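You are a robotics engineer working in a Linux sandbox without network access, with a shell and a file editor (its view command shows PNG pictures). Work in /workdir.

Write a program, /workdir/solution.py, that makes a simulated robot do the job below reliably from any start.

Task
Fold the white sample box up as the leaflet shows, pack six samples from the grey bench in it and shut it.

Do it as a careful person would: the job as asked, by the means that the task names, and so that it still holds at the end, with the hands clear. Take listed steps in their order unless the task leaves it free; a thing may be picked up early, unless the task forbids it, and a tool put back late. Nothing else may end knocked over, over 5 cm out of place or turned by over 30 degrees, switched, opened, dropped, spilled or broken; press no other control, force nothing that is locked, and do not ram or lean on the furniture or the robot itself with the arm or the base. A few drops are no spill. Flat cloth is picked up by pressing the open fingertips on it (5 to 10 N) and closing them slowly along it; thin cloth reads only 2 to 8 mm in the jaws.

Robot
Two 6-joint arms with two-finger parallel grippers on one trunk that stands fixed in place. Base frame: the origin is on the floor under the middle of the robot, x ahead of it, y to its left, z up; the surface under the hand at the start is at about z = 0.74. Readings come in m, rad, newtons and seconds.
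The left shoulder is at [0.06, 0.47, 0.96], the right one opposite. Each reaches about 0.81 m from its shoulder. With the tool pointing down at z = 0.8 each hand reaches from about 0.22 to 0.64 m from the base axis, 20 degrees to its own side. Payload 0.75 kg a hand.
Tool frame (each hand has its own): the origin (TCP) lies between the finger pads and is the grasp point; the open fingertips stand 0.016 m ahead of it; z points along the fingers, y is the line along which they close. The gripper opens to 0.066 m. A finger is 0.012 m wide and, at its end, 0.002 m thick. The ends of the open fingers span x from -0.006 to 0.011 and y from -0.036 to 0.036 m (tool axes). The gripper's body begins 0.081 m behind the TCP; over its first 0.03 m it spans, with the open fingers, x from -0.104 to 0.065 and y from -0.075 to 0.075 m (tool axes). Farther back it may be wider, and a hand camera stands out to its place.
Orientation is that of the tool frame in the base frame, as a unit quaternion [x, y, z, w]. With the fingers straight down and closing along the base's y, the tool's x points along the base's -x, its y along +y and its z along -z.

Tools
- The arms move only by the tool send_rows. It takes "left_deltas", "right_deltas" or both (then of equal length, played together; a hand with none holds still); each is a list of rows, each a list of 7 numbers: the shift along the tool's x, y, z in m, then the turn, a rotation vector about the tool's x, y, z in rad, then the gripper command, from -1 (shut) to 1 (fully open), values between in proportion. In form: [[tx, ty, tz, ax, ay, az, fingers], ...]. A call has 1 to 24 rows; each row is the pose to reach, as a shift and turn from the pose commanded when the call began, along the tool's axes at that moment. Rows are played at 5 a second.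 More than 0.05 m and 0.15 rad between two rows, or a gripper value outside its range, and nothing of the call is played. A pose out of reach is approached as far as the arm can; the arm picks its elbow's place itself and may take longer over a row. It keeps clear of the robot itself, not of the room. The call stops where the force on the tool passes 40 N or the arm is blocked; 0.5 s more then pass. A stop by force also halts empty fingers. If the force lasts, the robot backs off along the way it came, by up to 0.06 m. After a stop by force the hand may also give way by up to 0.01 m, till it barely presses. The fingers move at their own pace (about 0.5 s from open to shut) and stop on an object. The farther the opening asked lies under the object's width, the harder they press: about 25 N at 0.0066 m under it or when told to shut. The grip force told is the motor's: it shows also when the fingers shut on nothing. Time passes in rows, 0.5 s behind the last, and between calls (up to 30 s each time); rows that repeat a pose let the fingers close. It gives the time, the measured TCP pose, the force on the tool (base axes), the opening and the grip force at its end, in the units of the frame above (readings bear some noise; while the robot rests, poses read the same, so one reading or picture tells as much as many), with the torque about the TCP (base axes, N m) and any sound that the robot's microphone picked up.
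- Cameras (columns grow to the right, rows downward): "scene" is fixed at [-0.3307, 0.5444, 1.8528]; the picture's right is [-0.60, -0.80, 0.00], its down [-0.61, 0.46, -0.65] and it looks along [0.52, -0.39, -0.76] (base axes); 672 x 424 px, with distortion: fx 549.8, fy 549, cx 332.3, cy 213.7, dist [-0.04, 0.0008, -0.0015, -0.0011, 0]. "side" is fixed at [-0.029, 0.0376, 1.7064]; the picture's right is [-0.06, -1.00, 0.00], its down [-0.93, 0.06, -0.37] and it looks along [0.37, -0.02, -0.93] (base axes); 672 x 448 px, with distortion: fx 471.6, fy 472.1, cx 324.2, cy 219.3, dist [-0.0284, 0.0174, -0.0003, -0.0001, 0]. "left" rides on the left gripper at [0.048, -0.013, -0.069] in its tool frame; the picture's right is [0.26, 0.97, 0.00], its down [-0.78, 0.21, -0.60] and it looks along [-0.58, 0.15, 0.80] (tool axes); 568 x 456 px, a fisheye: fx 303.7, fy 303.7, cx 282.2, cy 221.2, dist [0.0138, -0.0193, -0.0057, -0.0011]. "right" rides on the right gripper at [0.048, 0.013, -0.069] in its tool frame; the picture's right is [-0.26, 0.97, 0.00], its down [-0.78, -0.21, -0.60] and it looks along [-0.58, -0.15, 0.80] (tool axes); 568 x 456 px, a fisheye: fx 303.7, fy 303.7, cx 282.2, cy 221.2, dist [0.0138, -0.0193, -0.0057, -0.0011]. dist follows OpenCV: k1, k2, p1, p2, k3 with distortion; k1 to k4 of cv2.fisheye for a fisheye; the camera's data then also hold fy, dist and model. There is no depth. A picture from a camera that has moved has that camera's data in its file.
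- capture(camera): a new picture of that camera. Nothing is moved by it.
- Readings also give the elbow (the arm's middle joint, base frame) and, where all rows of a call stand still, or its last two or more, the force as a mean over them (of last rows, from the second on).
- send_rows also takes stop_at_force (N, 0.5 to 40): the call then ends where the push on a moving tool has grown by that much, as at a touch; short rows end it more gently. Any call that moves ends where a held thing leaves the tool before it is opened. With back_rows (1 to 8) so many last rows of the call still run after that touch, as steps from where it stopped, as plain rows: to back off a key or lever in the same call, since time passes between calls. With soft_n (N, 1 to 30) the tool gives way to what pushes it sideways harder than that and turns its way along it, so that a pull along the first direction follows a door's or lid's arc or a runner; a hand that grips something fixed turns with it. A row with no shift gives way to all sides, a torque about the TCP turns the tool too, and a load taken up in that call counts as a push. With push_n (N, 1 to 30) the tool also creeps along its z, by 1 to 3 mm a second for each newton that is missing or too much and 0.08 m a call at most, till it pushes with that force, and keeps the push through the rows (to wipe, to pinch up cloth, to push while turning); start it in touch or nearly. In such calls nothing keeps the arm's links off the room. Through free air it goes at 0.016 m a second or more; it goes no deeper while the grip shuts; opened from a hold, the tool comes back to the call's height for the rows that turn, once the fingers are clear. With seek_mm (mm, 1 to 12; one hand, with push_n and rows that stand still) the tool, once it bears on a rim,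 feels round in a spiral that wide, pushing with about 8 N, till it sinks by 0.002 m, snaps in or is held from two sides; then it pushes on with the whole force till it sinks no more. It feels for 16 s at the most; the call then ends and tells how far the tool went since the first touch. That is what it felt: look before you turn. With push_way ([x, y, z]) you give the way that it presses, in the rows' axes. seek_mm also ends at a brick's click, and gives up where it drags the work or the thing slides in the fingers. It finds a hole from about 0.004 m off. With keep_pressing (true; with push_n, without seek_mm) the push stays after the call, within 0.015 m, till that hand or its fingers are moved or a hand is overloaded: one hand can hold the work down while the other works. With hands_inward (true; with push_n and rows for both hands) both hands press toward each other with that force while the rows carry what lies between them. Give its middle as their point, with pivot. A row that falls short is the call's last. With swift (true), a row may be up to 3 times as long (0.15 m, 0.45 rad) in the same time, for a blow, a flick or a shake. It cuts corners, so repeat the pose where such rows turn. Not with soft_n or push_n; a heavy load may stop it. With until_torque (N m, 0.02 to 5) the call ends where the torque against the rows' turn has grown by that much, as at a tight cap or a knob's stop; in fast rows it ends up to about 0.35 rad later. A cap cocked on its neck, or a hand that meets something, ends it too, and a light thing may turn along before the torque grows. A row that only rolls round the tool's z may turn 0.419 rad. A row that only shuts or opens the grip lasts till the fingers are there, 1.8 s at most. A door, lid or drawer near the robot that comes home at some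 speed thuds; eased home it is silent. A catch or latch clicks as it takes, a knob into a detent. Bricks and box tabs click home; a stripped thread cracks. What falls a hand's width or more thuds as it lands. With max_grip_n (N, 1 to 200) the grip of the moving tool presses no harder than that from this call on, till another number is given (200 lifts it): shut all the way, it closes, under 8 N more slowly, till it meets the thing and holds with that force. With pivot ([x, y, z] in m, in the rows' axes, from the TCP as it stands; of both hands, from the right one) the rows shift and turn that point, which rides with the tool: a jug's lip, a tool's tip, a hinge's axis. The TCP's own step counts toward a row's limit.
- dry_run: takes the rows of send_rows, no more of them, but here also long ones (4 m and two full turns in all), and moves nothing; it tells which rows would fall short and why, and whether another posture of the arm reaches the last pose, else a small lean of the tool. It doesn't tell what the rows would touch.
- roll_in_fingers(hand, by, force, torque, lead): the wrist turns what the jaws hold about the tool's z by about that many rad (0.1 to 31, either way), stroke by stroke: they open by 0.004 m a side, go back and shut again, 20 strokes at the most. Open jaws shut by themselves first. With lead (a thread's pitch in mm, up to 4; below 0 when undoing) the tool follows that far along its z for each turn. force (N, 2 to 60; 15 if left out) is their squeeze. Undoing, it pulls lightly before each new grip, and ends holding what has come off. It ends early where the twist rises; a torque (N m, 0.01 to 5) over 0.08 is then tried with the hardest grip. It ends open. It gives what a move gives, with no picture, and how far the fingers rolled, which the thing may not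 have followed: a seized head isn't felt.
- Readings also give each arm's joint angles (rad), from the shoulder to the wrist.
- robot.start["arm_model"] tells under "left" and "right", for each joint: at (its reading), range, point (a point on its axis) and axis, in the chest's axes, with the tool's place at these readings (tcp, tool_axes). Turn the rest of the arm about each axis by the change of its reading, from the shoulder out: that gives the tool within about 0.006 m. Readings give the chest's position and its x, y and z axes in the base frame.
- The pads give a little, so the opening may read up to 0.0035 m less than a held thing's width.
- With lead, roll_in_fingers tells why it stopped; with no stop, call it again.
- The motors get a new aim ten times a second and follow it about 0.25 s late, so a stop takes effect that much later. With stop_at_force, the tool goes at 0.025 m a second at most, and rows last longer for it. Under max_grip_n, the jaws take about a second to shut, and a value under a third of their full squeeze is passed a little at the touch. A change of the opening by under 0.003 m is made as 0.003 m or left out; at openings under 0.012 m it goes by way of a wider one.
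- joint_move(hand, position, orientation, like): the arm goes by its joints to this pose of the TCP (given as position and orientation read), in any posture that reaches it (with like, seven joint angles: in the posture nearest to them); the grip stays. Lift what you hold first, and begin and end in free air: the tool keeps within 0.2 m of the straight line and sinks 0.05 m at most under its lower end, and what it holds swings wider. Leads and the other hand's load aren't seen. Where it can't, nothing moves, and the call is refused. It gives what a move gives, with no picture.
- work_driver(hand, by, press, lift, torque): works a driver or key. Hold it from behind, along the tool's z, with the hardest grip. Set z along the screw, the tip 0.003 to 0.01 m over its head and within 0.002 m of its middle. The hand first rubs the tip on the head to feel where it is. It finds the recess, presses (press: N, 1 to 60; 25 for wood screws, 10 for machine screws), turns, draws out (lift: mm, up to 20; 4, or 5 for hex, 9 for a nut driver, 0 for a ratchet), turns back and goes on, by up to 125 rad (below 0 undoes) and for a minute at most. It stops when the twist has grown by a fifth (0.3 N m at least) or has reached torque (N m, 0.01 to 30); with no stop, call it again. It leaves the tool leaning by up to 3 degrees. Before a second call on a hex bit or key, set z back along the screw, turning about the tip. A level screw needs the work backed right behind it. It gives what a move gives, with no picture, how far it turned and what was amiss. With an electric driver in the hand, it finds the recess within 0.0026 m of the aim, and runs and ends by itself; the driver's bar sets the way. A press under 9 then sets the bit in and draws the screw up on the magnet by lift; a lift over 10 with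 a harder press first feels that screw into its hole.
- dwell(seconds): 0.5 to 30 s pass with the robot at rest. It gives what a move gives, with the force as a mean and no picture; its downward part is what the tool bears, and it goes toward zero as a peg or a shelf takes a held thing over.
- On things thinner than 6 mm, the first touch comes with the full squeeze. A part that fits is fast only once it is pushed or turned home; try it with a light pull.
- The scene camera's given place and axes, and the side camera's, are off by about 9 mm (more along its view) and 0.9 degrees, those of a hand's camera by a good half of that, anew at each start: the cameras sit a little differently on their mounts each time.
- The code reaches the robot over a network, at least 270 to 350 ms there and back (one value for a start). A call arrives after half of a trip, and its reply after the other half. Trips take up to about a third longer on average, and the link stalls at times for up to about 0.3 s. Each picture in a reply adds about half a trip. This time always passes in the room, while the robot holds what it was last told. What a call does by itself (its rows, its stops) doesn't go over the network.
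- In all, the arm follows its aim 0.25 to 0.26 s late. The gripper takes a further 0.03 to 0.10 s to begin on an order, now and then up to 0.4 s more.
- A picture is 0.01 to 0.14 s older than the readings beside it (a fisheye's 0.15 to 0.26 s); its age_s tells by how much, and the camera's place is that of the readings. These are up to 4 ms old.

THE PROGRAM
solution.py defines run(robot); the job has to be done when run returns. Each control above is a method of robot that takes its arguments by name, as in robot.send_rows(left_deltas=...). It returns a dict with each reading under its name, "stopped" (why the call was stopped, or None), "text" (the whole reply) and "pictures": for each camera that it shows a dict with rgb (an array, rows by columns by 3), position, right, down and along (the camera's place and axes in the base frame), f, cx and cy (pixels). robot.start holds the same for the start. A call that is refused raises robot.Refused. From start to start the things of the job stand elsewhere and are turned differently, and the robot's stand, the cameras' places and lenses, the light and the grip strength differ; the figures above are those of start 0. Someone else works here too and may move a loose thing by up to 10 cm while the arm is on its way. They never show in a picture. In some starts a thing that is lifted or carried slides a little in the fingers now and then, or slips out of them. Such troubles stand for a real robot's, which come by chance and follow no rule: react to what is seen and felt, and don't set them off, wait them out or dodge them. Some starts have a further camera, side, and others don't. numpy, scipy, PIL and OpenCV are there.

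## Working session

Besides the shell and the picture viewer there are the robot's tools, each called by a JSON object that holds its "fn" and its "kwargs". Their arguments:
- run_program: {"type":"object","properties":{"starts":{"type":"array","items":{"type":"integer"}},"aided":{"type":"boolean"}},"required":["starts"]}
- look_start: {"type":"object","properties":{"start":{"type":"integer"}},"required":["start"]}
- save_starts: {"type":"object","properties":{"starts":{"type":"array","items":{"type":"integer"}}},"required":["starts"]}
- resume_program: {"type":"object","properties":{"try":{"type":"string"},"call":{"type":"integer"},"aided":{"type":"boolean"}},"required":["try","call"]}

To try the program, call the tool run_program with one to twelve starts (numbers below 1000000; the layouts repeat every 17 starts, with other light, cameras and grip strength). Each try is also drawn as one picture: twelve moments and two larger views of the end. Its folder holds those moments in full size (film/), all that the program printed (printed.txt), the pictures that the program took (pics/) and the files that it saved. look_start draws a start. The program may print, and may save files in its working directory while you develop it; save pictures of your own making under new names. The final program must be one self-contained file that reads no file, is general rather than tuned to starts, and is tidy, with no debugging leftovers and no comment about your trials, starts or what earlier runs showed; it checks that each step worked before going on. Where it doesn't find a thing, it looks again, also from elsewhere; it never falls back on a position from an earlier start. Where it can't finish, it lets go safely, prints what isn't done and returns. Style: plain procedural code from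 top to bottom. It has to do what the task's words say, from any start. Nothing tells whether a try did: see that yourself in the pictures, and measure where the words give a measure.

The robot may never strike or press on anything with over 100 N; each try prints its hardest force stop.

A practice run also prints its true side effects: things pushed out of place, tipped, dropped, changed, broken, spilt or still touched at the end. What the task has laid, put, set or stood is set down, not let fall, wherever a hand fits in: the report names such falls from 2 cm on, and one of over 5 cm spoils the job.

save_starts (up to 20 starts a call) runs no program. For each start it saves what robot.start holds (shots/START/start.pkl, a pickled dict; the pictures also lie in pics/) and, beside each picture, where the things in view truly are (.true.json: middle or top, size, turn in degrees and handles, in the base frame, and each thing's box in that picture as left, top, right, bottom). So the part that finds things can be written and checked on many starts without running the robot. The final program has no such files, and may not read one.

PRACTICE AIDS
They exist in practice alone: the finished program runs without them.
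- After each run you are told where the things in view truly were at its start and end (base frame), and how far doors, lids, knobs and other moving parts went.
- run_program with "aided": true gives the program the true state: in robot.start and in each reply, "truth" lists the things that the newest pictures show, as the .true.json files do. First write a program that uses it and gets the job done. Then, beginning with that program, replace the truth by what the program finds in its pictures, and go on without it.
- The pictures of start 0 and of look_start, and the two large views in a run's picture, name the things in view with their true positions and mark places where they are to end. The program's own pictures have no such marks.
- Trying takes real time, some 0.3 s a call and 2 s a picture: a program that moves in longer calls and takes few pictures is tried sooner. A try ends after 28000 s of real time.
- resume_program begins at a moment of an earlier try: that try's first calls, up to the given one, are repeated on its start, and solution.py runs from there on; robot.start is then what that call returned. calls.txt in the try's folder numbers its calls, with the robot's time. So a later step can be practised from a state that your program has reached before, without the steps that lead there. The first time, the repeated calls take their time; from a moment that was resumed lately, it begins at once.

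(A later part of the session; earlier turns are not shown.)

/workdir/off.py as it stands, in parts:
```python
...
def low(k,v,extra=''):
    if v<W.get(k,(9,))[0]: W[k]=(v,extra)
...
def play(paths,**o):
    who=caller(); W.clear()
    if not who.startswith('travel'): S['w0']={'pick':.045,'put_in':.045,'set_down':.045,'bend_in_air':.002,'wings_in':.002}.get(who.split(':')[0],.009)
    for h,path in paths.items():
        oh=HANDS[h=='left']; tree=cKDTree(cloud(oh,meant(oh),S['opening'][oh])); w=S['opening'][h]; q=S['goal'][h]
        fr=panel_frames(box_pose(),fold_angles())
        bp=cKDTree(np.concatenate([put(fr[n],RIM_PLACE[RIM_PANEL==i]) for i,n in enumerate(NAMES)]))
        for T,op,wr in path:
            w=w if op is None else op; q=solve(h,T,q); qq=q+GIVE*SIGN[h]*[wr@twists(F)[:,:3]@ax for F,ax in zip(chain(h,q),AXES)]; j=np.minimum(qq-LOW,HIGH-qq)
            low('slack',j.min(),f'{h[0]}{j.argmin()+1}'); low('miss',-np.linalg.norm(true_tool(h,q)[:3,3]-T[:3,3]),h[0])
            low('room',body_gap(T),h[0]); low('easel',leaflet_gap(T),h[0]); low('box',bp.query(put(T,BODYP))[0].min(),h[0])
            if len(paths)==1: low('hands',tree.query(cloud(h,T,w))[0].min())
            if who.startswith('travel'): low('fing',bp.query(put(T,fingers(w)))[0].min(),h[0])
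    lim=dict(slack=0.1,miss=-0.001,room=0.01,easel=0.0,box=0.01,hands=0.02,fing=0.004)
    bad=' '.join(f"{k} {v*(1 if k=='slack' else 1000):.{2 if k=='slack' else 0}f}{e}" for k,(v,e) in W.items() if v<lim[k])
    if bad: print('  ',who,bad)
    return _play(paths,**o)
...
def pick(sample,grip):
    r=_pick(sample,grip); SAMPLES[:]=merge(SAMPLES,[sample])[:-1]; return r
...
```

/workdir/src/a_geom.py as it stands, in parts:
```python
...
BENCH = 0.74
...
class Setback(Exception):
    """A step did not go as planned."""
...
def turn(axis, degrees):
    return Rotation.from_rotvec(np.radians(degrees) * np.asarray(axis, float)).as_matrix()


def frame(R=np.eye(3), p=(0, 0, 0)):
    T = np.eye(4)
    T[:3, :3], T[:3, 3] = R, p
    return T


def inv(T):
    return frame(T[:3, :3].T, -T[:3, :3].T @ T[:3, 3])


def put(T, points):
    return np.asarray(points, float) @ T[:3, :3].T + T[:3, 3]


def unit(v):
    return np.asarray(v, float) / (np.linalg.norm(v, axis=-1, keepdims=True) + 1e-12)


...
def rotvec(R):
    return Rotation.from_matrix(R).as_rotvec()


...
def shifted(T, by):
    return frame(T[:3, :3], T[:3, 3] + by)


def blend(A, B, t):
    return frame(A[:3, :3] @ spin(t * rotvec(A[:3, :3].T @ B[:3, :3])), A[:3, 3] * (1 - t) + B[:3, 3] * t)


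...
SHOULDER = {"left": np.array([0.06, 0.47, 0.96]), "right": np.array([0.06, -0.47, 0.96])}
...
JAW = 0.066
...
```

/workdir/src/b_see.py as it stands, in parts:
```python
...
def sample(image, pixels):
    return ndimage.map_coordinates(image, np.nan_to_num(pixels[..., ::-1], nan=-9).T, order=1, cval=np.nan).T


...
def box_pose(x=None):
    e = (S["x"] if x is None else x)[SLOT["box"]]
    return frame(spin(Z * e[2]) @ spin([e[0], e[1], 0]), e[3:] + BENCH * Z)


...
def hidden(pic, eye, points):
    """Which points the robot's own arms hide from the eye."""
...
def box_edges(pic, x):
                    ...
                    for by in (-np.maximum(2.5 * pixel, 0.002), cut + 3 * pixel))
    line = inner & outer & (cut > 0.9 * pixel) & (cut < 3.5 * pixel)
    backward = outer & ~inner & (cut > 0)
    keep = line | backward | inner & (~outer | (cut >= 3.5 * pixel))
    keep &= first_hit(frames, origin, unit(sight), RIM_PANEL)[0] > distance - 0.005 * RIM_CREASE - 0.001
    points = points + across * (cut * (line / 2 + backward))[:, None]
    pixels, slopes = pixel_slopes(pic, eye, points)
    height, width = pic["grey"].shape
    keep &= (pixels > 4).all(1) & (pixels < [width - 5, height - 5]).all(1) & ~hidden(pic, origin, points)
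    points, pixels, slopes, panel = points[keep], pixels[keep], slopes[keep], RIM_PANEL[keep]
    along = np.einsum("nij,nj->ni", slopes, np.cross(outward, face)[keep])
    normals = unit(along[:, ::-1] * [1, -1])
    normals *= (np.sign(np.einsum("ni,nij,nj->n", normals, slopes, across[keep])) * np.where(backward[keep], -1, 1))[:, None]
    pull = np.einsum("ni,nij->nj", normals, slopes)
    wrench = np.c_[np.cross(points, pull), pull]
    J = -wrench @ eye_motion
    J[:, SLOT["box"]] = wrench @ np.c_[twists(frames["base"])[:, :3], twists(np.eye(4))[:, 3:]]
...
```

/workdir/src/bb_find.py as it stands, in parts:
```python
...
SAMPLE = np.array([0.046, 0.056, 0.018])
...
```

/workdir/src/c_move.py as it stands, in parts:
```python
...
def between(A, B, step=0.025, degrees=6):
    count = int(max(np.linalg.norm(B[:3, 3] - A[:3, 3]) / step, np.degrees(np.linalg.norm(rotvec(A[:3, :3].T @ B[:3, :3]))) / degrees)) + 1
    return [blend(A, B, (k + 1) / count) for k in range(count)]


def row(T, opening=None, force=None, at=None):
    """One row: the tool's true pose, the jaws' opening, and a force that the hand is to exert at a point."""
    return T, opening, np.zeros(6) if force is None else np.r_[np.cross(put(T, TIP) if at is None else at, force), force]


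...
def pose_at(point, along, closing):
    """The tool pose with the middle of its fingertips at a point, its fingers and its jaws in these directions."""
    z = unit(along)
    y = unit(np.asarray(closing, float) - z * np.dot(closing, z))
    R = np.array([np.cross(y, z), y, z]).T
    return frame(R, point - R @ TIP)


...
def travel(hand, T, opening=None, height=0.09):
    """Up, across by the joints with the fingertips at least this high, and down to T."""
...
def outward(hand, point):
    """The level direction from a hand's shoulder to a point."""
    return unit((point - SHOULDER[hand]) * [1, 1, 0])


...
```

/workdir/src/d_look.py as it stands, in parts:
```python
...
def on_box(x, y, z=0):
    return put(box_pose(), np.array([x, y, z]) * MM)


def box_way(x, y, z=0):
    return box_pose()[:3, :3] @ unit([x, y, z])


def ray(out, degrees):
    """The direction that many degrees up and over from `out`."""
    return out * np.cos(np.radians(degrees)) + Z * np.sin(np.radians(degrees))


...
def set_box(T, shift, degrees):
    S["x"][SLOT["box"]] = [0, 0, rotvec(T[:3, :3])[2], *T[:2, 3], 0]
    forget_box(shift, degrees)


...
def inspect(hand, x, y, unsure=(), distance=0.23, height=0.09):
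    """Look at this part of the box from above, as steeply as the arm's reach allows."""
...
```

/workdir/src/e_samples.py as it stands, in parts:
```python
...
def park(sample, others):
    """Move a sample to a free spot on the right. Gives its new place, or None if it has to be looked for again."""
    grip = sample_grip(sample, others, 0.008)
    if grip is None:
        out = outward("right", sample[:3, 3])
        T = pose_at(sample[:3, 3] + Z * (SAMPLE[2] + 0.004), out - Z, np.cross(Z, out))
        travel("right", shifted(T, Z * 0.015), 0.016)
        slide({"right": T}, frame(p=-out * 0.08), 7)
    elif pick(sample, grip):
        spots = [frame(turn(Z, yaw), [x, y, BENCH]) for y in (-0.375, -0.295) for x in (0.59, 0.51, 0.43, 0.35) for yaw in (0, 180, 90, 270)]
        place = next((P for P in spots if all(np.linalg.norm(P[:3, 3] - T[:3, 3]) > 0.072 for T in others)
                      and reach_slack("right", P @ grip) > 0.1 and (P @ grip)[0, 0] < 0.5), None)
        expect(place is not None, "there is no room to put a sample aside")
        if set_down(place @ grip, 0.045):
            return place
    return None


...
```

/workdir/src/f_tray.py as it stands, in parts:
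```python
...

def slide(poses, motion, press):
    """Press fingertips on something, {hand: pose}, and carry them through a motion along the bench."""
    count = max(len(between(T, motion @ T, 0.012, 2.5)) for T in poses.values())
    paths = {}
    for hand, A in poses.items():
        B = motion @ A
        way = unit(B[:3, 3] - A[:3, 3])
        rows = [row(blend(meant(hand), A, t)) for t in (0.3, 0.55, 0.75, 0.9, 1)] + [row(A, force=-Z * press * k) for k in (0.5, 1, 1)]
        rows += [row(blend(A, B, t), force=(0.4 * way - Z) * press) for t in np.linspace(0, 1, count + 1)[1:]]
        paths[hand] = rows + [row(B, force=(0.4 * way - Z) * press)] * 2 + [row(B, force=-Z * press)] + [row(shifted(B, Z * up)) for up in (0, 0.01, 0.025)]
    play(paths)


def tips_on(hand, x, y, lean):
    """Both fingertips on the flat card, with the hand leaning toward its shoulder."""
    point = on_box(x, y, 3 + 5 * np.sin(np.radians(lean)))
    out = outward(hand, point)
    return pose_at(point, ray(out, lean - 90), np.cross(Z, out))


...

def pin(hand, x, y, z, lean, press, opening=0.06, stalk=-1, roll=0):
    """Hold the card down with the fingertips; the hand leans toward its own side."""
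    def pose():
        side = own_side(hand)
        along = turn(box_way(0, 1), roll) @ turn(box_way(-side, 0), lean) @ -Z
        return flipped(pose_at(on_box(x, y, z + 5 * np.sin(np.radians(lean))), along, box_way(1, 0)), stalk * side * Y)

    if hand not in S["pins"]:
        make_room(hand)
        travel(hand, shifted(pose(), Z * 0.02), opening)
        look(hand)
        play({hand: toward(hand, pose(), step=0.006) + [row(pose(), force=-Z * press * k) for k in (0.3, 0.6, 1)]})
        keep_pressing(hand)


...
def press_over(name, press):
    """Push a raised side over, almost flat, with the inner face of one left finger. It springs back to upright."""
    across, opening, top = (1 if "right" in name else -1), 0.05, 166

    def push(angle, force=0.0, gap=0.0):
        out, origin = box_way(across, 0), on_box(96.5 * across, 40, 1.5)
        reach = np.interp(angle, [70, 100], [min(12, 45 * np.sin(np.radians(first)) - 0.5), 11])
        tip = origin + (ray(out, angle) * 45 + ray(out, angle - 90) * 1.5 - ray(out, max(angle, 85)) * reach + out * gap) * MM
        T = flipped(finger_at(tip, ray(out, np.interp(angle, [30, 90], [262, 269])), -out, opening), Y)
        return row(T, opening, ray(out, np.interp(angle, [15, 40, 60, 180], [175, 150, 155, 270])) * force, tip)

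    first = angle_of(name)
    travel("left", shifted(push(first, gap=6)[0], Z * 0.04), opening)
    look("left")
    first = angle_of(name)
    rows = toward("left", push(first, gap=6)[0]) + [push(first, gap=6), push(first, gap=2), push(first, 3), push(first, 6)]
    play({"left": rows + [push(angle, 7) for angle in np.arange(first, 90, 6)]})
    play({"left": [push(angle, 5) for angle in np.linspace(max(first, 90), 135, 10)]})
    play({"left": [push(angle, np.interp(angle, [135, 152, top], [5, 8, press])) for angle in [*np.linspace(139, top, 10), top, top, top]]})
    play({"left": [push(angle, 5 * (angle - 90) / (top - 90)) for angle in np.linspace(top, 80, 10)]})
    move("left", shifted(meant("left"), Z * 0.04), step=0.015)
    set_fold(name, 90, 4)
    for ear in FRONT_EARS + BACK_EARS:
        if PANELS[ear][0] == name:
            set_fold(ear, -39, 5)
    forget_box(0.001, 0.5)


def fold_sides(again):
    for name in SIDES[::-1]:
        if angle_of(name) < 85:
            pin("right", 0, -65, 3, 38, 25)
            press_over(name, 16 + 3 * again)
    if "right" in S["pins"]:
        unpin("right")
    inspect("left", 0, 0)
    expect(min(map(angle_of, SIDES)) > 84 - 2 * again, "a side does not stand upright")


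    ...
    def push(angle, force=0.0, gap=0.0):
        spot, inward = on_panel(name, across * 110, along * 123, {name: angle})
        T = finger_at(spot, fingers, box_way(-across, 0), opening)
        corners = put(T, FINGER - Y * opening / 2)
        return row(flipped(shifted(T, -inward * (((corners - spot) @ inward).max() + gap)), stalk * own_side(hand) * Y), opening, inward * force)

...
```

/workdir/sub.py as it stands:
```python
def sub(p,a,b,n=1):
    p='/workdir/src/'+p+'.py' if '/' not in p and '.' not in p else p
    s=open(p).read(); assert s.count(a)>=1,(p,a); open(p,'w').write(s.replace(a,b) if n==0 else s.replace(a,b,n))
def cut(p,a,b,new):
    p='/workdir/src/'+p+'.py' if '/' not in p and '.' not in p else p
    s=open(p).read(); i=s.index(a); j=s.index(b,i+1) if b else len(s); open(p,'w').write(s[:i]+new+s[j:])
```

{"fn": "run_program", "kwargs": {"starts": [7,2,14], "aided": true}}

```text
start 7: the program ran to its end; ended at 456 s after 235 calls; force stops 0; side effects: none; picture: runs/065_start7/film.png
truly, at the start (base frame, m): white sample box middle [0.389, 0.145, 0.741], turned 8.0 degrees; sample middle [0.488, -0.149, 0.749], turned -88.0 degrees; white sample box inside top [0.389, 0.146, 0.743], turned 8.0 degrees; sample middle [0.519, -0.224, 0.749], turned -82.0 degrees; sample middle [0.422, -0.239, 0.749], turned -78.0 degrees; sample middle [0.321, -0.248, 0.749], turned -67.0 degrees; sample middle [0.405, -0.112, 0.749], turned -96.0 degrees; sample middle [0.318, -0.102, 0.749], turned -119.0 degrees; white sample box front wall middle [0.403, 0.041, 0.741], turned to -0.0 degrees (shut 90.0, open 0.0); white sample box left front ear middle [0.285, 0.023, 0.741], turned to -0.0 degrees (shut 90.0,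 open 0.0); white sample box wall top middle [0.406, 0.016, 0.741], turned to -0.0 degrees (shut 90.0, open 0.0); white sample box inner wall middle [0.41, -0.01, 0.741], turned to 0.0 degrees (shut 90.0, open 0.0); white sample box left side middle [0.271, 0.129, 0.741], turned to 0.0 degrees (shut 90.0, open 0.0); white sample box right front ear middle [0.521, 0.054, 0.741], turned to -0.0 degrees (shut 90.0, open 0.0); white sample box back wall middle [0.375, 0.248, 0.741], turned to -0.0 degrees (shut 90.0, open 0.0); white sample box right side middle [0.507, 0.16, 0.741], turned to 0.0 degrees (shut 90.0, open 0.0)
truly, at the end (base frame, m): white sample box middle [0.427, -0.024, 0.742], turned 1.0 degrees; sample middle [0.593, -0.374, 0.749], turned -179.0 degrees; white sample box inside top [0.427, -0.022, 0.743], turned 1.0 degrees; sample middle [0.513, -0.372, 0.749], turned 178.0 degrees; sample middle [0.433, -0.367, 0.749], turned 179.0 degrees; sample middle [0.351, -0.373, 0.749], turned -178.0 degrees; sample middle [0.593, -0.293, 0.749], turned 180.0 degrees; sample middle [0.513, -0.291, 0.749], turned -179.0 degrees; white sample box front wall middle [0.428, -0.128, 0.741], turned to 0.0 degrees (shut 90.0, open 0.0); white sample box wall top middle [0.428, -0.154, 0.742], turned to 0.0 degrees (shut 90.0, open 0.0); white sample box inner wall middle [0.428, -0.18, 0.742], turned to 0.0 degrees (shut 90.0, open 0.0); white sample box left side middle [0.328, -0.025, 0.764], turned to 84.9 degrees (shut 90.0, open 0.0); white sample box left front ear middle [0.312, -0.126, 0.762], turned to -37.4 degrees (shut 90.0, open 0.0); white sample box right side middle [0.525, -0.023, 0.764], turned to 84.3 degrees (shut 90.0, open 0.0); white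 sample box right front ear middle [0.543, -0.124, 0.762], turned to -34.7 degrees (shut 90.0, open 0.0); white sample box lid middle [0.424, 0.179, 0.741], turned to 0.0 degrees (shut 90.0, open 0.0)
truly, parts that move: white sample box front wall turns from 90 (shut) to 0 (open) degrees: -0 at the start, -0 to 3.9 on the way, 0 at the end; white sample box left front ear turns from 90 (shut) to 0 (open) degrees: -0 at the start, -76.8 to -0 on the way, -37.4 at the end; white sample box wall top turns from 90 (shut) to 0 (open) degrees: -0 at the start, -0 to -0 on the way, 0 at the end; white sample box inner wall turns from 90 (shut) to 0 (open) degrees: 0 at the start, 0 to 0 on the way, 0 at the end; white sample box left side turns from 90 (shut) to 0 (open) degrees: 0 at the start, 0 to 160.6 on the way, 84.9 at the end; white sample box right front ear turns from 90 (shut) to 0 (open) degrees: -0 at the start, -42.5 to -0 on the way, -34.7 at the end; white sample box back wall turns from 90 (shut) to 0 (open) degrees: -0 at the start, -0.1 to 11.7 on the way, -0 at the end; white sample box right side turns from 90 (shut) to 0 (open) degrees: 0 at the start, 0 to 151.2 on the way, 84.3 at the end
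39 survey ok
197 clear_bench ok
312 start_sides ok (1 fixes)
378 fold_sides ok (1 fixes)
413 fold_front_ears SETBACK a pose was out of reach
Setback: a pose was out of reach
445 fold_front_ears SETBACK a pose was out of reach
Setback: a pose was out of reach
Setback: a pose was out of reach
Setback: a pose was out of reach
Not done: turning the front ears in, rolling the front wall over, turning the back ears in, raising the back wall, bending the lid's flaps, packing the samples, shutting the lid
The hands could not be taken away: a pose was out of reach

start 2: the program crashed; ended at 236 s after 114 calls; force stops 0; side effects: none; picture: runs/065_start2/film.png
truly, at the start (base frame, m): white sample box middle [0.465, 0.236, 0.741], turned 31.0 degrees; sample middle [0.601, -0.061, 0.749], turned -93.0 degrees; white sample box inside top [0.464, 0.238, 0.743], turned 31.0 degrees; sample middle [0.499, -0.082, 0.749], turned -85.0 degrees; sample middle [0.413, -0.07, 0.749], turned -60.0 degrees; sample middle [0.527, -0.165, 0.749], turned -94.0 degrees; sample middle [0.531, 0.02, 0.749], turned -68.0 degrees; sample middle [0.394, 0.012, 0.749], turned -81.0 degrees; white sample box left side middle [0.363, 0.175, 0.741], turned to 0.0 degrees (shut 90.0, open 0.0); white sample box left front ear middle [0.417, 0.084, 0.741], turned to -0.0 degrees (shut 90.0, open 0.0); white sample box left back ear middle [0.31, 0.265, 0.741], turned to 0.0 degrees (shut 90.0, open 0.0); white sample box front wall middle [0.518, 0.147, 0.741], turned to -0.0 degrees (shut 90.0, open 0.0); white sample box back wall middle [0.412, 0.326, 0.741], turned to -0.0 degrees (shut 90.0, open 0.0); white sample box wall top middle [0.532, 0.125, 0.741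], turned to -0.0 degrees (shut 90.0, open 0.0); white sample box inner wall middle [0.545, 0.103, 0.741], turned to 0.0 degrees (shut 90.0, open 0.0); white sample box left lid wing middle [0.266, 0.358, 0.741], turned to 0.0 degrees (shut 90.0, open 0.0)
truly, at the end (base frame, m): white sample box middle [0.429, 0.119, 0.742], turned 7.0 degrees; sample middle [0.592, -0.375, 0.749], turned -179.0 degrees; white sample box inside top [0.429, 0.12, 0.743], turned 7.0 degrees; sample middle [0.511, -0.376, 0.749], turned -180.0 degrees; sample middle [0.431, -0.376, 0.749], turned 180.0 degrees; sample middle [0.352, -0.381, 0.749], turned -176.0 degrees; sample middle [0.592, -0.292, 0.749], turned 180.0 degrees; sample middle [0.511, -0.296, 0.749], turned -178.0 degrees; white sample box lid middle [0.403, 0.32, 0.741], turned to 0.0 degrees (shut 90.0, open 0.0); white sample box front wall middle [0.442, 0.015, 0.742], turned to 0.0 degrees (shut 90.0, open 0.0); white sample box wall top middle [0.446, -0.01, 0.742], turned to -0.0 degrees (shut 90.0, open 0.0); white sample box back wall middle [0.416, 0.222, 0.742], turned to -0.0 degrees (shut 90.0, open 0.0); white sample box inner wall middle [0.449, -0.036, 0.742], turned to -0.0 degrees (shut 90.0, open 0.0); white sample box lid flap middle [0.391, 0.414, 0.742], turned to 0.0 degrees (shut 90.0, open 0.0); white sample box left lid wing middle [0.294, 0.309, 0.742], turned to 0.1 degrees (shut 90.0, open 0.0); white sample box right lid wing middle [0.511, 0.337, 0.742], turned to 0.1 degrees (shut 90.0, open 0.0)
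truly, parts that move: white sample box left side turns from 90 (shut) to 0 (open) degrees: 0 at the start, 0 to 0.1 on the way, 0.1 at the end; white sample box left front ear turns from 90 (shut) to 0 (open) degrees: -0 at the start, -0 to -0 on the way, 0 at the end; white sample box left back ear turns from 90 (shut) to 0 (open) degrees: 0 at the start, 0 to 0.1 on the way, 0.1 at the end; white sample box front wall turns from 90 (shut) to 0 (open) degrees: -0 at the start, -0 to -0 on the way, 0 at the end; white sample box back wall turns from 90 (shut) to 0 (open) degrees: -0 at the start, -0 to -0 on the way, -0 at the end; white sample box wall top turns from 90 (shut) to 0 (open) degrees: -0 at the start, -0 to -0 on the way, -0 at the end; white sample box inner wall turns from 90 (shut) to 0 (open) degrees: 0 at the start, 0 to 0 on the way, -0 at the end; white sample box left lid wing turns from 90 (shut) to 0 (open) degrees: 0 at the start, 0 to 0.1 on the way, 0.1 at the end
44 survey ok (1 fixes)
181 clear_bench ok
solution.py:471: RuntimeWarning: invalid value encountered in cast
  at = np.clip(np.round(2 * (J @ steps - offsets[0])), 0, len(offsets) - 1).astype(int)
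Traceback (most recent call last):
  File "solution.py", line 1826, in run
    _run(Counting(robot))
    ~~~~^^^^^^^^^^^^^^^^^
  File "solution.py", line 1617, in run
    if not carry_out(step, folds):
           ~~~~~~~~~^^^^^^^^^^^^^
  File "solution.py", line 1607, in carry_out
    step(again)
    ~~~~^^^^^^^
  File "solution.py", line 1798, in wrapped
    step(again)
    ~~~~^^^^^^^
  File "solution.py", line 1121, in start_sides
    shift_box(0.418, 0.122)
    ~~~~~~~~~^^^^^^^^^^^^^^
  File "solution.py", line 1050, in shift_box
    look("left")
    ~~~~^^^^^^^^
  File "solution.py", line 1736, in look
    _look(camera, unsure)
    ~~~~~^^^^^^^^^^^^^^^^
  File "solution.py", line 866, in look
    result = match_box(pic, unsure)
  File "solution.py", line 490, in match_box
    x = best_guess(pic, S["x"], unsure)
  File "solution.py", line 472, in best_guess
    best = steps[:, (np.take_along_axis(near, at, 1).sum(0) - ((np.linalg.pinv(J, 0.01) @ J @ steps) ** 2).sum(0)).argmax()]
                     ~~~~~~~~~~~~~~~~~~^^^^^^^^^^^^^
IndexError: index -9223372036854775808 is out of bounds for axis 1 with size 243

start 14: the program ran to its end; ended at 748 s after 373 calls; force stops 0; side effects: none; picture: runs/065_start14/film.png
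truly, at the start (base frame, m): white sample box middle [0.397, 0.266, 0.741], turned -19.0 degrees; sample middle [0.526, -0.139, 0.749], turned -102.0 degrees; white sample box inside top [0.398, 0.268, 0.743], turned -19.0 degrees; sample middle [0.428, -0.007, 0.749], turned -59.0 degrees; sample middle [0.309, -0.021, 0.749], turned -87.0 degrees; sample middle [0.302, -0.117, 0.749], turned -92.0 degrees; sample middle [0.535, 0.058, 0.749], turned -55.0 degrees; sample middle [0.405, -0.09, 0.749], turned -89.0 degrees; white sample box back wall middle [0.432, 0.365, 0.741], turned to -0.0 degrees (shut 90.0, open 0.0); white sample box right back ear middle [0.544, 0.325, 0.741], turned to 0.0 degrees (shut 90.0, open 0.0); white sample box right side middle [0.51, 0.227, 0.741], turned to 0.0 degrees (shut 90.0, open 0.0); white sample box lid middle [0.464, 0.458, 0.741], turned to 0.0 degrees (shut 90.0, open 0.0); white sample box right lid wing middle [0.568, 0.425, 0.741], turned to 0.0 degrees (shut 90.0, open 0.0); white sample box left back ear middle [0.319, 0.403, 0.741], turned to 0.0 degrees (shut 90.0, open 0.0); white sample box left side middle [0.285, 0.305, 0.741], turned to 0.0 degrees (shut 90.0, open 0.0); white sample box front wall middle [0.363, 0.168, 0.741], turned to -0.0 degrees (shut 90.0, open 0.0)
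truly, at the end (base frame, m): white sample box middle [0.431, -0.028, 0.742], turned -1.0 degrees; sample middle [0.594, -0.378, 0.749], turned 178.0 degrees; white sample box inside top [0.431, -0.026, 0.743], turned -1.0 degrees; sample middle [0.515, -0.38, 0.749], turned 178.0 degrees; sample middle [0.435, -0.377, 0.749], turned 180.0 degrees; sample middle [0.356, -0.378, 0.749], turned 179.0 degrees; sample middle [0.595, -0.298, 0.749], turned -180.0 degrees; sample middle [0.514, -0.299, 0.749], turned 180.0 degrees; white sample box lid middle [0.433, 0.175, 0.741], turned to 0.0 degrees (shut 90.0, open 0.0); white sample box front wall middle [0.43, -0.132, 0.742], turned to 0.1 degrees (shut 90.0, open 0.0); white sample box wall top middle [0.43, -0.158, 0.742], turned to -0.0 degrees (shut 90.0, open 0.0); white sample box back wall middle [0.432, 0.076, 0.742], turned to -0.0 degrees (shut 90.0, open 0.0); white sample box left side middle [0.332, -0.027, 0.764], turned to 85.1 degrees (shut 90.0, open 0.0); white sample box lid flap middle [0.434, 0.27, 0.742], turned to 0.3 degrees (shut 90.0, open 0.0); white sample box inner wall middle [0.429, -0.184, 0.742], turned to -0.0 degrees (shut 90.0, open 0.0); white sample box right lid wing middle [0.542, 0.177, 0.742], turned to 1.4 degrees (shut 90.0, open 0.0)
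truly, parts that move: white sample box back wall turns from 90 (shut) to 0 (open) degrees: -0 at the start, -0.1 to 13.1 on the way, -0 at the end; white sample box right back ear turns from 90 (shut) to 0 (open) degrees: 0 at the start, -78.8 to 1 on the way, -39.4 at the end; white sample box right side turns from 90 (shut) to 0 (open) degrees: 0 at the start, 0 to 161 on the way, 90.6 at the end; white sample box lid turns from 90 (shut) to 0 (open) degrees: 0 at the start, -0.2 to 0 on the way, 0 at the end; white sample box right lid wing turns from 90 (shut) to 0 (open) degrees: 0 at the start, 0 to 1.5 on the way, 1.4 at the end; white sample box left back ear turns from 90 (shut) to 0 (open) degrees: 0 at the start, -77.4 to 0.6 on the way, -37.8 at the end; white sample box left side turns from 90 (shut) to 0 (open) degrees: 0 at the start, 0 to 160.7 on the way, 85.1 at the end; white sample box front wall turns from 90 (shut) to 0 (open) degrees: -0 at the start, -0 to 3 on the way, 0.1 at the end
43 survey ok
255 clear_bench ok
364 start_sides SETBACK the box would not slide into place
Setback: the box would not slide into place
517 start_sides ok (1 fixes)
583 fold_sides SETBACK a side does not stand upright
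Setback: a side does not stand upright
644 fold_sides ok
680 fold_front_ears SETBACK a pose was out of reach
Setback: a pose was out of reach
714 fold_front_ears SETBACK a pose was out of reach
Setback: a pose was out of reach
748 fold_front_ears SETBACK a pose was out of reach
```

```bash
cd /workdir
awk '/== start_sides/,0' runs/065_start7/trace.txt | cut -c1-170 | head -90
```

```text
197 == start_sides 0
207 #114 look left shift_box:12 err 0,0,-0.9  0.1s
213 #115 slide:10 box 417,128,2 |l 47,166,28 lag -2,-2,-1 w66.0 g0 F-2,1,-6 |r 22,-68,30 lag 1,-2,-1 w66.0 g0 F8,10,-6
220 #119 look left shift_box:15 err -1,-1,-0.3  0.2s
229 #123 look right pin:10 err -1,-0,-0.3  0.1s
233 #124 pin:11  |r -95,7,4 lag -2,-3,-2 w0.0 g24 F-1,0,25
237 #127 look left rub_up:17 err -1,1,-0.2  0.1s
239 #128 rub_up:19  |l 116,60,7 lag -2,0,-1 w55.9 g0 F-5,2,2
245 #132 rub_up:22 box 416,128,2 |l 118,61,3 lag 0,1,-0 w55.9 g0 F-8,5,6
246 #133 rub_up:23  |l 117,62,3 lag -0,2,-0 w49.2 g4 F5,2,5
248 #134 rub_up:25  |l 117,62,3 lag -0,2,-0 w49.0 g4 F6,1,20
251 #135 rub_up:26 box 413,128,3 t12 fw=2 ls=12 bw=4 rs=3 |l 110,63,52 lag -1,3,-2 w48.8 g3 F18,-6,-3
253 #136 rub_up:28 box 394,127,2 t39 fw=4 ls=39 bw=12 rs=5 |l 63,63,144 lag -1,3,-2 w48.8 g3 F13,-5,1
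256 #137 rub_up:29 box 416,128,3 t2 fw=2 ls=7 bw=0 rs=1 |l 116,63,13 lag -1,3,2 w48.8 g3 F-6,7,2
257 #138 rub_up:31  |l 117,61,32 lag -1,1,1 w65.8 g0 F2,-1,-5
259 #139 unpin:3 box 416,129,3 ls=11 |r -94,10,23 lag -1,0,-3 w0.0 g24 F7,11,-6
270 #143 look left start_sides:9 err -1,1,-0.8  1.0s
275 #146 look left pin:10 err -0,1,-0.8  0.1s
279 #147 pin:11  |l 91,22,4 lag -2,2,-1 w0.0 g24 F-5,0,25
283 #150 look right rub_up:17 err -1,0,-1.0  0.2s
286 #151 rub_up:19  |r -118,-56,9 lag -1,-0,-1 w55.9 g0 F-5,-8,4
291 #155 rub_up:22  |r -117,-57,6 lag -0,-0,1 w55.9 g0 F-4,-8,3
293 #156 rub_up:23  |r -114,-56,7 lag 3,0,3 w47.6 g2 F-9,-8,0
296 #157 rub_up:26 box 418,129,3 t8 ls=35 bw=2 rs=8 |r -108,-56,56 lag 2,-0,-4 w32.9 g2 F-4,1,-6
298 #158 rub_up:28 box 436,129,3 t36 ls=46 bw=11 rs=36 |r -61,-56,153 lag -0,0,-5 w2.8 g10 F-11,-10,0
301 #159 rub_up:29 box 417,129,3 ls=72 bw=0 rs=15 |r -102,-52,24 lag 15,4,11 w5.3 g5 F-2,1,9
303 #160 rub_up:31  ls=36 |r -117,-58,29 lag 0,-2,-4 w66.0 g0 F4,4,-5
309 #162 unpin:3  |l 94,19,24 lag 1,-1,-1 w0.0 g23 F5,-3,-7
312 #165 look left start_sides:18 err -0,1,-0.6 ls98/36 FIX 1.0s
312 start_sides ok (1 fixes)
312 == fold_sides 0
323 #169 look right pin:10 err 0,0,-0.3  0.2s
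326 #170 pin:11  |r 1,-67,4 lag 1,-2,-2 w60.0 g0 F5,6,24
330 #173 look left press_over:13 err 0,0,-0.3  0.1s
337 #174 press_over:16 box 416,128,3 rs=93 |l 71,42,35 lag -4,2,-1 w50.6 g2 F16,-6,-2
340 #175 press_over:17 box 415,128,3 rs=134 |l 48,42,26 lag -0,2,-1 w50.6 g2 F13,-6,-0
343 #176 press_over:18  rfe=-42 rs=151 rbe=-42 |l 42,43,18 lag 3,3,7 w50.4 g1 F7,-0,25
346 #177 press_over:19  rfe=-35 rs=85 rbe=-35 |l 79,42,36 lag -0,2,0 w49.9 g0 F-11,8,2
347 #178 press_over:20  |l 79,42,74 lag -1,2,-2 w49.9 g0 F-1,0,-5
350 #181 look left press_over:13 err 1,1,0.1 rs90/85 FIX 0.1s
356 #182 press_over:16  ls=90 |l -71,39,36 lag 6,-1,0 w50.6 g2 F-11,7,2
358 #183 press_over:17  ls=131 |l -48,40,27 lag 0,-0,0 w50.4 g1 F-7,5,7
362 #184 press_over:18  lfe=-77 ls=161 lbe=-77 |l -38,39,14 lag 1,-1,2 w50.6 g2 F-10,5,23
365 #185 press_over:19  lfe=-37 ls=86 lbe=-37 |l -81,41,33 lag -1,1,-2 w49.9 g0 F6,-7,-5
366 #186 press_over:20  |l -80,43,74 lag -0,3,-1 w49.9 g0 F-0,1,-5
368 #187 unpin:3  |r 2,-64,24 lag 1,0,-3 w60.0 g0 F10,10,-5
378 #191 look left fold_sides:7 err 0,0,0.1  0.1s
378 fold_sides ok (1 fixes)
378 == fold_front_ears 0
386 #195 look left shift_box:12 err 0,0,0.1  0.1s
395 #197 slide:10 box 427,-24,1 fw=0 |l 2,16,27 lag 2,3,-2 w66.0 g0 F-1,1,-5 |r -11,-222,30 lag 1,-1,-1 w66.0 g0 F5,4,-6
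402 #201 look left shift_box:15 err -1,2,-0.6  0.2s
410 #205 look left shift_box:12 err -1,1,-0.5  0.2s
413 ## right hand out of reach, approached as far as the arm can: row 2 (row 2: the arm can't take that pose from this posture; short by 0.006 m and 0.035 rad)
413 #206 slide:10  |l 1,191,19 lag 0,0,0 w66.0 g0 F2,-1,3 |r -5,-48,21 lag 0,0,0 w66.0 g0 F-5,-4,4
413 fold_front_ears SETBACK a pose was out of reach
415 #207 let_go:6  |l -12,202,59 lag -3,2,-8 w66.0 g0 F6,-6,-3
417 #208 let_go:6  |r -26,-66,56 lag -0,3,-6 w66.0 g0 F5,5,-5
434 #224 look left run:3 err -1,0,-0.5  1.2s
434 == fold_front_ears 1
443 #228 look left shift_box:12 err -1,0,-0.4  0.1s
445 ## right hand out of reach, approached as far as the arm can: row 3 (row 3: the arm can't take that pose from this posture; short by 0.009 m and 0.035 rad)
445 #229 slide:10  |l -1,190,12 lag 0,0,0 w66.0 g0 F0,-2,2 |r -2,-46,17 lag 0,0,0 w66.0 g0 F-6,-6,5
445 fold_front_ears SETBACK a pose was out of reach
448 #230 let_go:6  |l -13,201,52 lag -3,3,-8 w66.0 g0 F7,-6,-4
448 ## right hand out of reach, approached as far as the arm can: row 1 (row 1: the arm can't take that pose from this posture; short by 0.006 m and 0.035 rad)
448 #231 let_go:6  |r -4,-46,17 lag 0,0,0 w66.0 g0 F-4,-4,3
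451 #232 let_go:6  |l -24,213,94 lag -2,3,-7 w66.0 g0 F7,-6,-3
452 ## right hand out of reach, approached as far as the arm can: row 1 (row 1: the arm can't take that pose from this posture; short by 0.007 m and 0.035 rad)
452 #233 let_go:6  |r -3,-46,17 lag 0,0,0 w66.0 g0 F-1,-0,1
454 #234 let_go:6  |l -35,223,135 lag -2,3,-8 w66.0 g0 F-1,0,-5
456 ## right hand out of reach, approached as far as the arm can: row 4 (row 4: the arm can't take that pose from this posture; short by 0.006 m and 0.017 rad)
456 #235 let_go:6  |r -16,-58,20 lag 0,0,0 w66.0 g0 F6,5,-5
```

```bash
cd /workdir; awk '/== start_sides/,0' runs/065_start14/trace.txt | grep -E "slide|==|SETB|press_over:1[89]|FIX|rub_up:(28|31)" | cut -c1-150 | head -40; grep -E "slide" runs/065_start2/trace.txt | cut -c1-150; for s in 7 2 14; do grep -E "held|##" runs/065_start$s/trace.txt | grep -v reach | awk '{printf "%s %s %s %s; ", $1, substr($3,1,12), $(NF-1), $NF}' | cut -c1-900; echo; done
```

```text
255 == start_sides 0
268 #138 slide:10 box 406,140,-18 |l 51,-119,28 lag 2,2,-1 w66.0 g0 F-1,1,-5
291 #147 slide:10 box 417,128,-9 |l -33,169,28 lag -0,0,-1 w66.0 g0 F-1,-1,-5 |r 37,-55,28 lag -2,0,-3 w66.0 g0 F4,11,-7
313 #156 slide:10 box 420,126,-7 |l -23,185,28 lag -0,2,-2 w66.0 g0 F-0,-0,-6 |r 13,-48,28 lag -3,0,-4 w66.0 g0 F6,10,-5
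335 #165 slide:10 box 422,125,-5 |l -16,188,28 lag 0,1,-1 w66.0 g0 F-1,1,-6 |r 7,-47,28 lag -4,-0,-3 w66.0 g0 F6,10,-6
356 #174 slide:10 box 423,125,-4 |l -12,188,27 lag 0,1,-2 w66.0 g0 F-1,0,-6 |r 4,-46,29 lag -4,1,-2 w66.0 g0 F6,10,-6
364 start_sides SETBACK the box would not slide into place
378 == start_sides 1
393 #196 slide:10 box 423,125,-3 |l -10,188,27 lag -0,1,-2 w66.0 g0 F-1,-0,-6 |r 2,-46,30 lag -4,1,-1 w66.0 g0 F7,10,-5
415 #205 slide:10 box 423,124,-2 |l -9,189,27 lag -0,1,-2 w66.0 g0 F-1,0,-5 |r 2,-45,29 lag -3,2,-2 w66.0 g0 F7,11,-7
456 #226 rub_up:28 box 397,124,-2 t42 bw=13 rs=6 ls=42 |l 54,60,153 lag -2,-0,-2 w51.4 g3 F12,-7,1
460 #228 rub_up:31 box 422,123,-2 t4 |l 117,60,29 lag -0,-0,-1 w65.6 g0 F-0,-0,-5
502 #248 rub_up:28 box 446,123,-1 t42 bw=13 rs=42 ls=36 |r -49,-57,163 lag 3,-1,-3 w11.3 g2 F-10,-12,-1
507 #250 rub_up:31 box 421,124,-1 t1 ls=38 |r -120,-59,28 lag -3,-3,-5 w65.9 g0 F2,3,-5
517 #255 look left start_sides:18 err 2,2,0.1 ls99/37 FIX 0.6s
517 == fold_sides 0
548 #266 press_over:18 box 418,123,0 rbe=-40 rs=150 rfe=-40 |l 41,40,18 lag 2,-0,6 w50.8 g2 F8,-2,21
551 #267 press_over:19  rbe=-32 rs=84 rfe=-32 |l 81,41,37 lag 1,1,1 w50.0 g0 F-10,6,2
567 #274 press_over:18 box 419,123,0 lbe=-77 ls=161 lfe=-77 |l -38,39,13 lag 0,-1,2 w51.4 g3 F-10,6,22
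570 #275 press_over:19  lbe=-38 ls=86 lfe=-38 |l -80,40,34 lag -0,0,-1 w50.0 g0 F6,-6,-4
583 fold_sides SETBACK a side does not stand upright
598 == fold_sides 1
628 #305 press_over:18  rbe=-79 rs=161 rfe=-79 |l 37,39,14 lag -2,-1,2 w50.8 g1 F10,-3,23
631 #306 press_over:19  rbe=-39 rs=91 |l 81,41,37 lag 1,1,2 w50.0 g0 F-10,6,2
644 == fold_front_ears 0
662 #318 slide:10 box 431,-28,-1 |l 5,15,27 lag 1,2,-3 w66.0 g0 F-0,0,-5 |r 4,-222,28 lag -1,-0,-3 w65.9 g0 F5,4,-6
680 #327 slide:10  |l 1,189,19 lag 0,0,0 w66.0 g0 F0,-2,3 |r -4,-47,22 lag 0,0,0 w65.9 g0 F-4,-5,4
680 fold_front_ears SETBACK a pose was out of reach
702 == fold_front_ears 1
714 #350 slide:10  |l -1,190,18 lag 0,0,0 w66.0 g0 F-1,-1,3 |r -4,-48,24 lag 0,0,0 w65.9 g0 F-4,-5,3
714 fold_front_ears SETBACK a pose was out of reach
736 == fold_front_ears 2
748 #373 slide:10  |l 1,191,20 lag 0,0,0 w66.0 g0 F0,-1,3 |r -3,-46,22 lag 0,0,0 w65.9 g0 F-4,-3,3
748 fold_front_ears SETBACK a pose was out of reach
193 #96 slide:10 box 433,134,27 |l -99,-59,28 lag 3,1,-2 w66.0 g0 F-0,2,-5
218 #106 slide:10 box 429,119,7 |l 67,164,28 lag -1,-0,-2 w66.0 g0 F-1,0,-4 |r -42,-43,30 lag -2,1,-2 w66.0 g0 F9,8,-6
68 pick:9 -5,4,-2 t0; 72 travel<set_d 3,3,-2 t1; 86 pick:9 -4,2,-2 t0; 91 travel<set_d 5,4,-2 t0; 107 pick:9 -1,5,1 t0; 111 travel<set_d 7,3,1 t1; 125 pick:9 -5,4,-2 t0; 129 travel<set_d 1,3,-2 t1; 172 pick:9 -4,5,-2 t0; 176 travel<set_d 2,4,-3 t0; 191 pick:9 1,4,0 t0; 194 travel<set_d 5,3,-0 t0; 

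72 pick:9 -2,-0,3 t0; 77 travel<set_d 0,2,2 t1; 92 pick:9 -0,-2,-1 t0; 97 travel<set_d 1,3,-2 t1; 114 pick:9 -1,-1,-3 t0; 118 travel<set_d -1,2,-4 t1; 134 pick:9 -3,-0,-0 t1; 138 travel<set_d -2,2,3 t5; 156 pick:9 2,-2,-0 t0; 160 travel<set_d 4,2,-1 t1; 174 pick:9 -1,-0,-1 t0; 179 travel<set_d -1,2,-1 t1; 

73 pick:9 -5,-0,-1 t0; 76 stopped measured one; 113 pick:9 -4,1,-2 t0; 117 travel<set_d -1,5,-2 t0; 132 pick:9 -5,0,-2 t0; 136 travel<set_d -3,5,-2 t0; 152 pick:9 -4,-0,-4 t1; 156 travel<set_d -2,5,2 t1; 170 pick:9 -5,-0,-2 t0; 174 travel<set_d -2,6,4 t1; 190 pick:9 -4,-3,-0 t0; 195 travel<set_d -2,5,-0 t1; 247 pick:9 -5,-4,-1 t0; 252 travel<set_d -4,5,-1 t0; 
```

```bash
cd /workdir; python3 - <<'E'
from sub import *
cut('f_tray','def slide(','def pin(','''def tips_on(hand, point, twist=0.0):
    """Both fingertips on a level face, with the hand leaning toward its shoulder as far as its reach needs."""
    lean = np.arcsin(np.clip((np.linalg.norm((point - SHOULDER[hand])[:2]) - 0.52) / 0.216, 0.1, 0.72))
    out = turn(Z, twist) @ outward(hand, point)
    return pose_at(point + Z * 0.005 * np.sin(lean), ray(out, np.degrees(lean) - 90), np.cross(Z, out))


def slide(spots, motion, press, opening=JAW):
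    """Press fingertips on something, {hand: point}, and carry them through a motion along the bench and a little beyond, as they slip."""
    ends = {}
    for hand, start in spots.items():
        way = put(motion, start) - start
        end = start + 1.1 * way + unit(way) * min(0.008, np.linalg.norm(way))
        twist = np.degrees(rotvec(motion[:3, :3])[2] - np.arcsin(np.cross(outward(hand, start), outward(hand, end))[2]))
        ends[hand] = tips_on(hand, start, -twist / 2), tips_on(hand, end, twist / 2), (0.55 * unit(way) - Z) * press
        travel(hand, shifted(ends[hand][0], Z * 0.025), opening)
    count, paths = max(len(between(A, B, 0.012, 2.5)) for A, B, _ in ends.values()), {}
    for hand, (A, B, drag) in ends.items():
        rows = [row(shifted(A, Z * up)) for up in (0.017, 0.01, 0.005, 0.002, 0)] + [row(A, force=-Z * press * k) for k in (0.5, 1, 1)]
        rows += [row(blend(A, B, t), force=drag) for t in np.linspace(0, 1, count + 1)[1:]]
        paths[hand] = rows + [row(B, force=drag)] * 2 + [row(B, force=-Z * press)] + [row(shifted(B, Z * up)) for up in (0, 0.01, 0.025)]
    play(paths)


def shift_box(x, y):
    """Slide the box square to the robot, with its base's middle at x, y. Turning it takes both hands."""
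    for _ in range(6):
        centre, askew = on_box(0, 0), abs(box_way(1, 0)[1]) > 0.06
        if not askew and (abs(centre[:2] - [x, y]) < [0.008, 0.012]).all():
            return
        if centre[1] < 0.15 and (askew or abs(centre[1] - y) > 0.05):
            spots, goal = {"left": on_box(0, 190, 3), "right": on_box(0, -45, 3)}, frame(p=[x, y, BENCH])
        else:
            spots, goal = {"left": on_box(0, 45, 3)}, frame(box_pose()[:3, :3], [min(x, centre[0]) if askew else x, y, BENCH])
        slide(spots, goal @ inv(box_pose()), 11)
        set_box(goal, 0.01, 3)
        inspect("left", 0, 30)
    raise Setback("the box would not slide into place")


''')
cut('e_samples','        out = outward("right", sample[:3, 3])','    elif pick(','''        slide({"right": sample[:3, 3] + Z * SAMPLE[2]}, frame(p=-outward("right", sample[:3, 3]) * 0.07), 7, 0.016)
''')
sub('b_see','''& ~hidden(pic, origin, points)''','''& np.isfinite(slopes).all((1, 2)) & ~hidden(pic, origin, points)''')
sub('f_tray','''for angle in [*np.linspace(139, top, 10), top, top, top]]})''','''for angle in np.linspace(139, top, 14)]})
    play({"left": [push(top, press)] * 20})''')
sub('f_tray','press_over(name, 16 + 3 * again)','press_over(name, 18 + 2 * again)')
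sub('off.py',"""            low('room',""","""            low('pitch',abs(q[4]),h[0]); low('room',""")
sub('off.py',"lim=dict(slack=0.1,","lim=dict(pitch=0.2,slack=0.08,")
sub('off.py',"""{v*(1 if k=='slack' else 1000):.{2 if k=='slack' else 0}f}""","""{v*(1 if k in('slack','pitch') else 1000):.{2 if k in('slack','pitch') else 0}f}""")
E
python3 off.py 7;  python3 off.py 0,2,5,12 fold_sides | grep -v pick
```

```text
7 survey 28s
7 clear_bench 118s
7 start_sides 216s
   press_over:16<fold_sides:4 slack 0.05l2
   travel:14<press_over:12 hands 11
7 fold_sides 287s
7 fold_front_ears 347s
   roll_front:19<fold_front:9 hands 18
7 fold_front 402s
   sweep_ear:15<fold_back_ears:4 slack 0.07l2
7 fold_back_ears 441s
7 raise_lid 477s
   travel:14<bend_in_air:7 easel -2l
   bend_in_air:10<bend_lid_flaps:7 easel -6l
   bend_in_air:12<bend_lid_flaps:7 easel -1l
7 bend_lid_flaps 546s
7 pack 690s
   lean_lid:5<shut:2 box 10l
7 shut 787s
0 survey 28s
0 clear_bench 125s
0 start_sides 240s
2 survey 29s
2 clear_bench 120s
2 start_sides 238s
5 survey 29s
5 clear_bench 121s
5 start_sides 238s
12 survey 28s
12 clear_bench 120s
12 start_sides 216s
```

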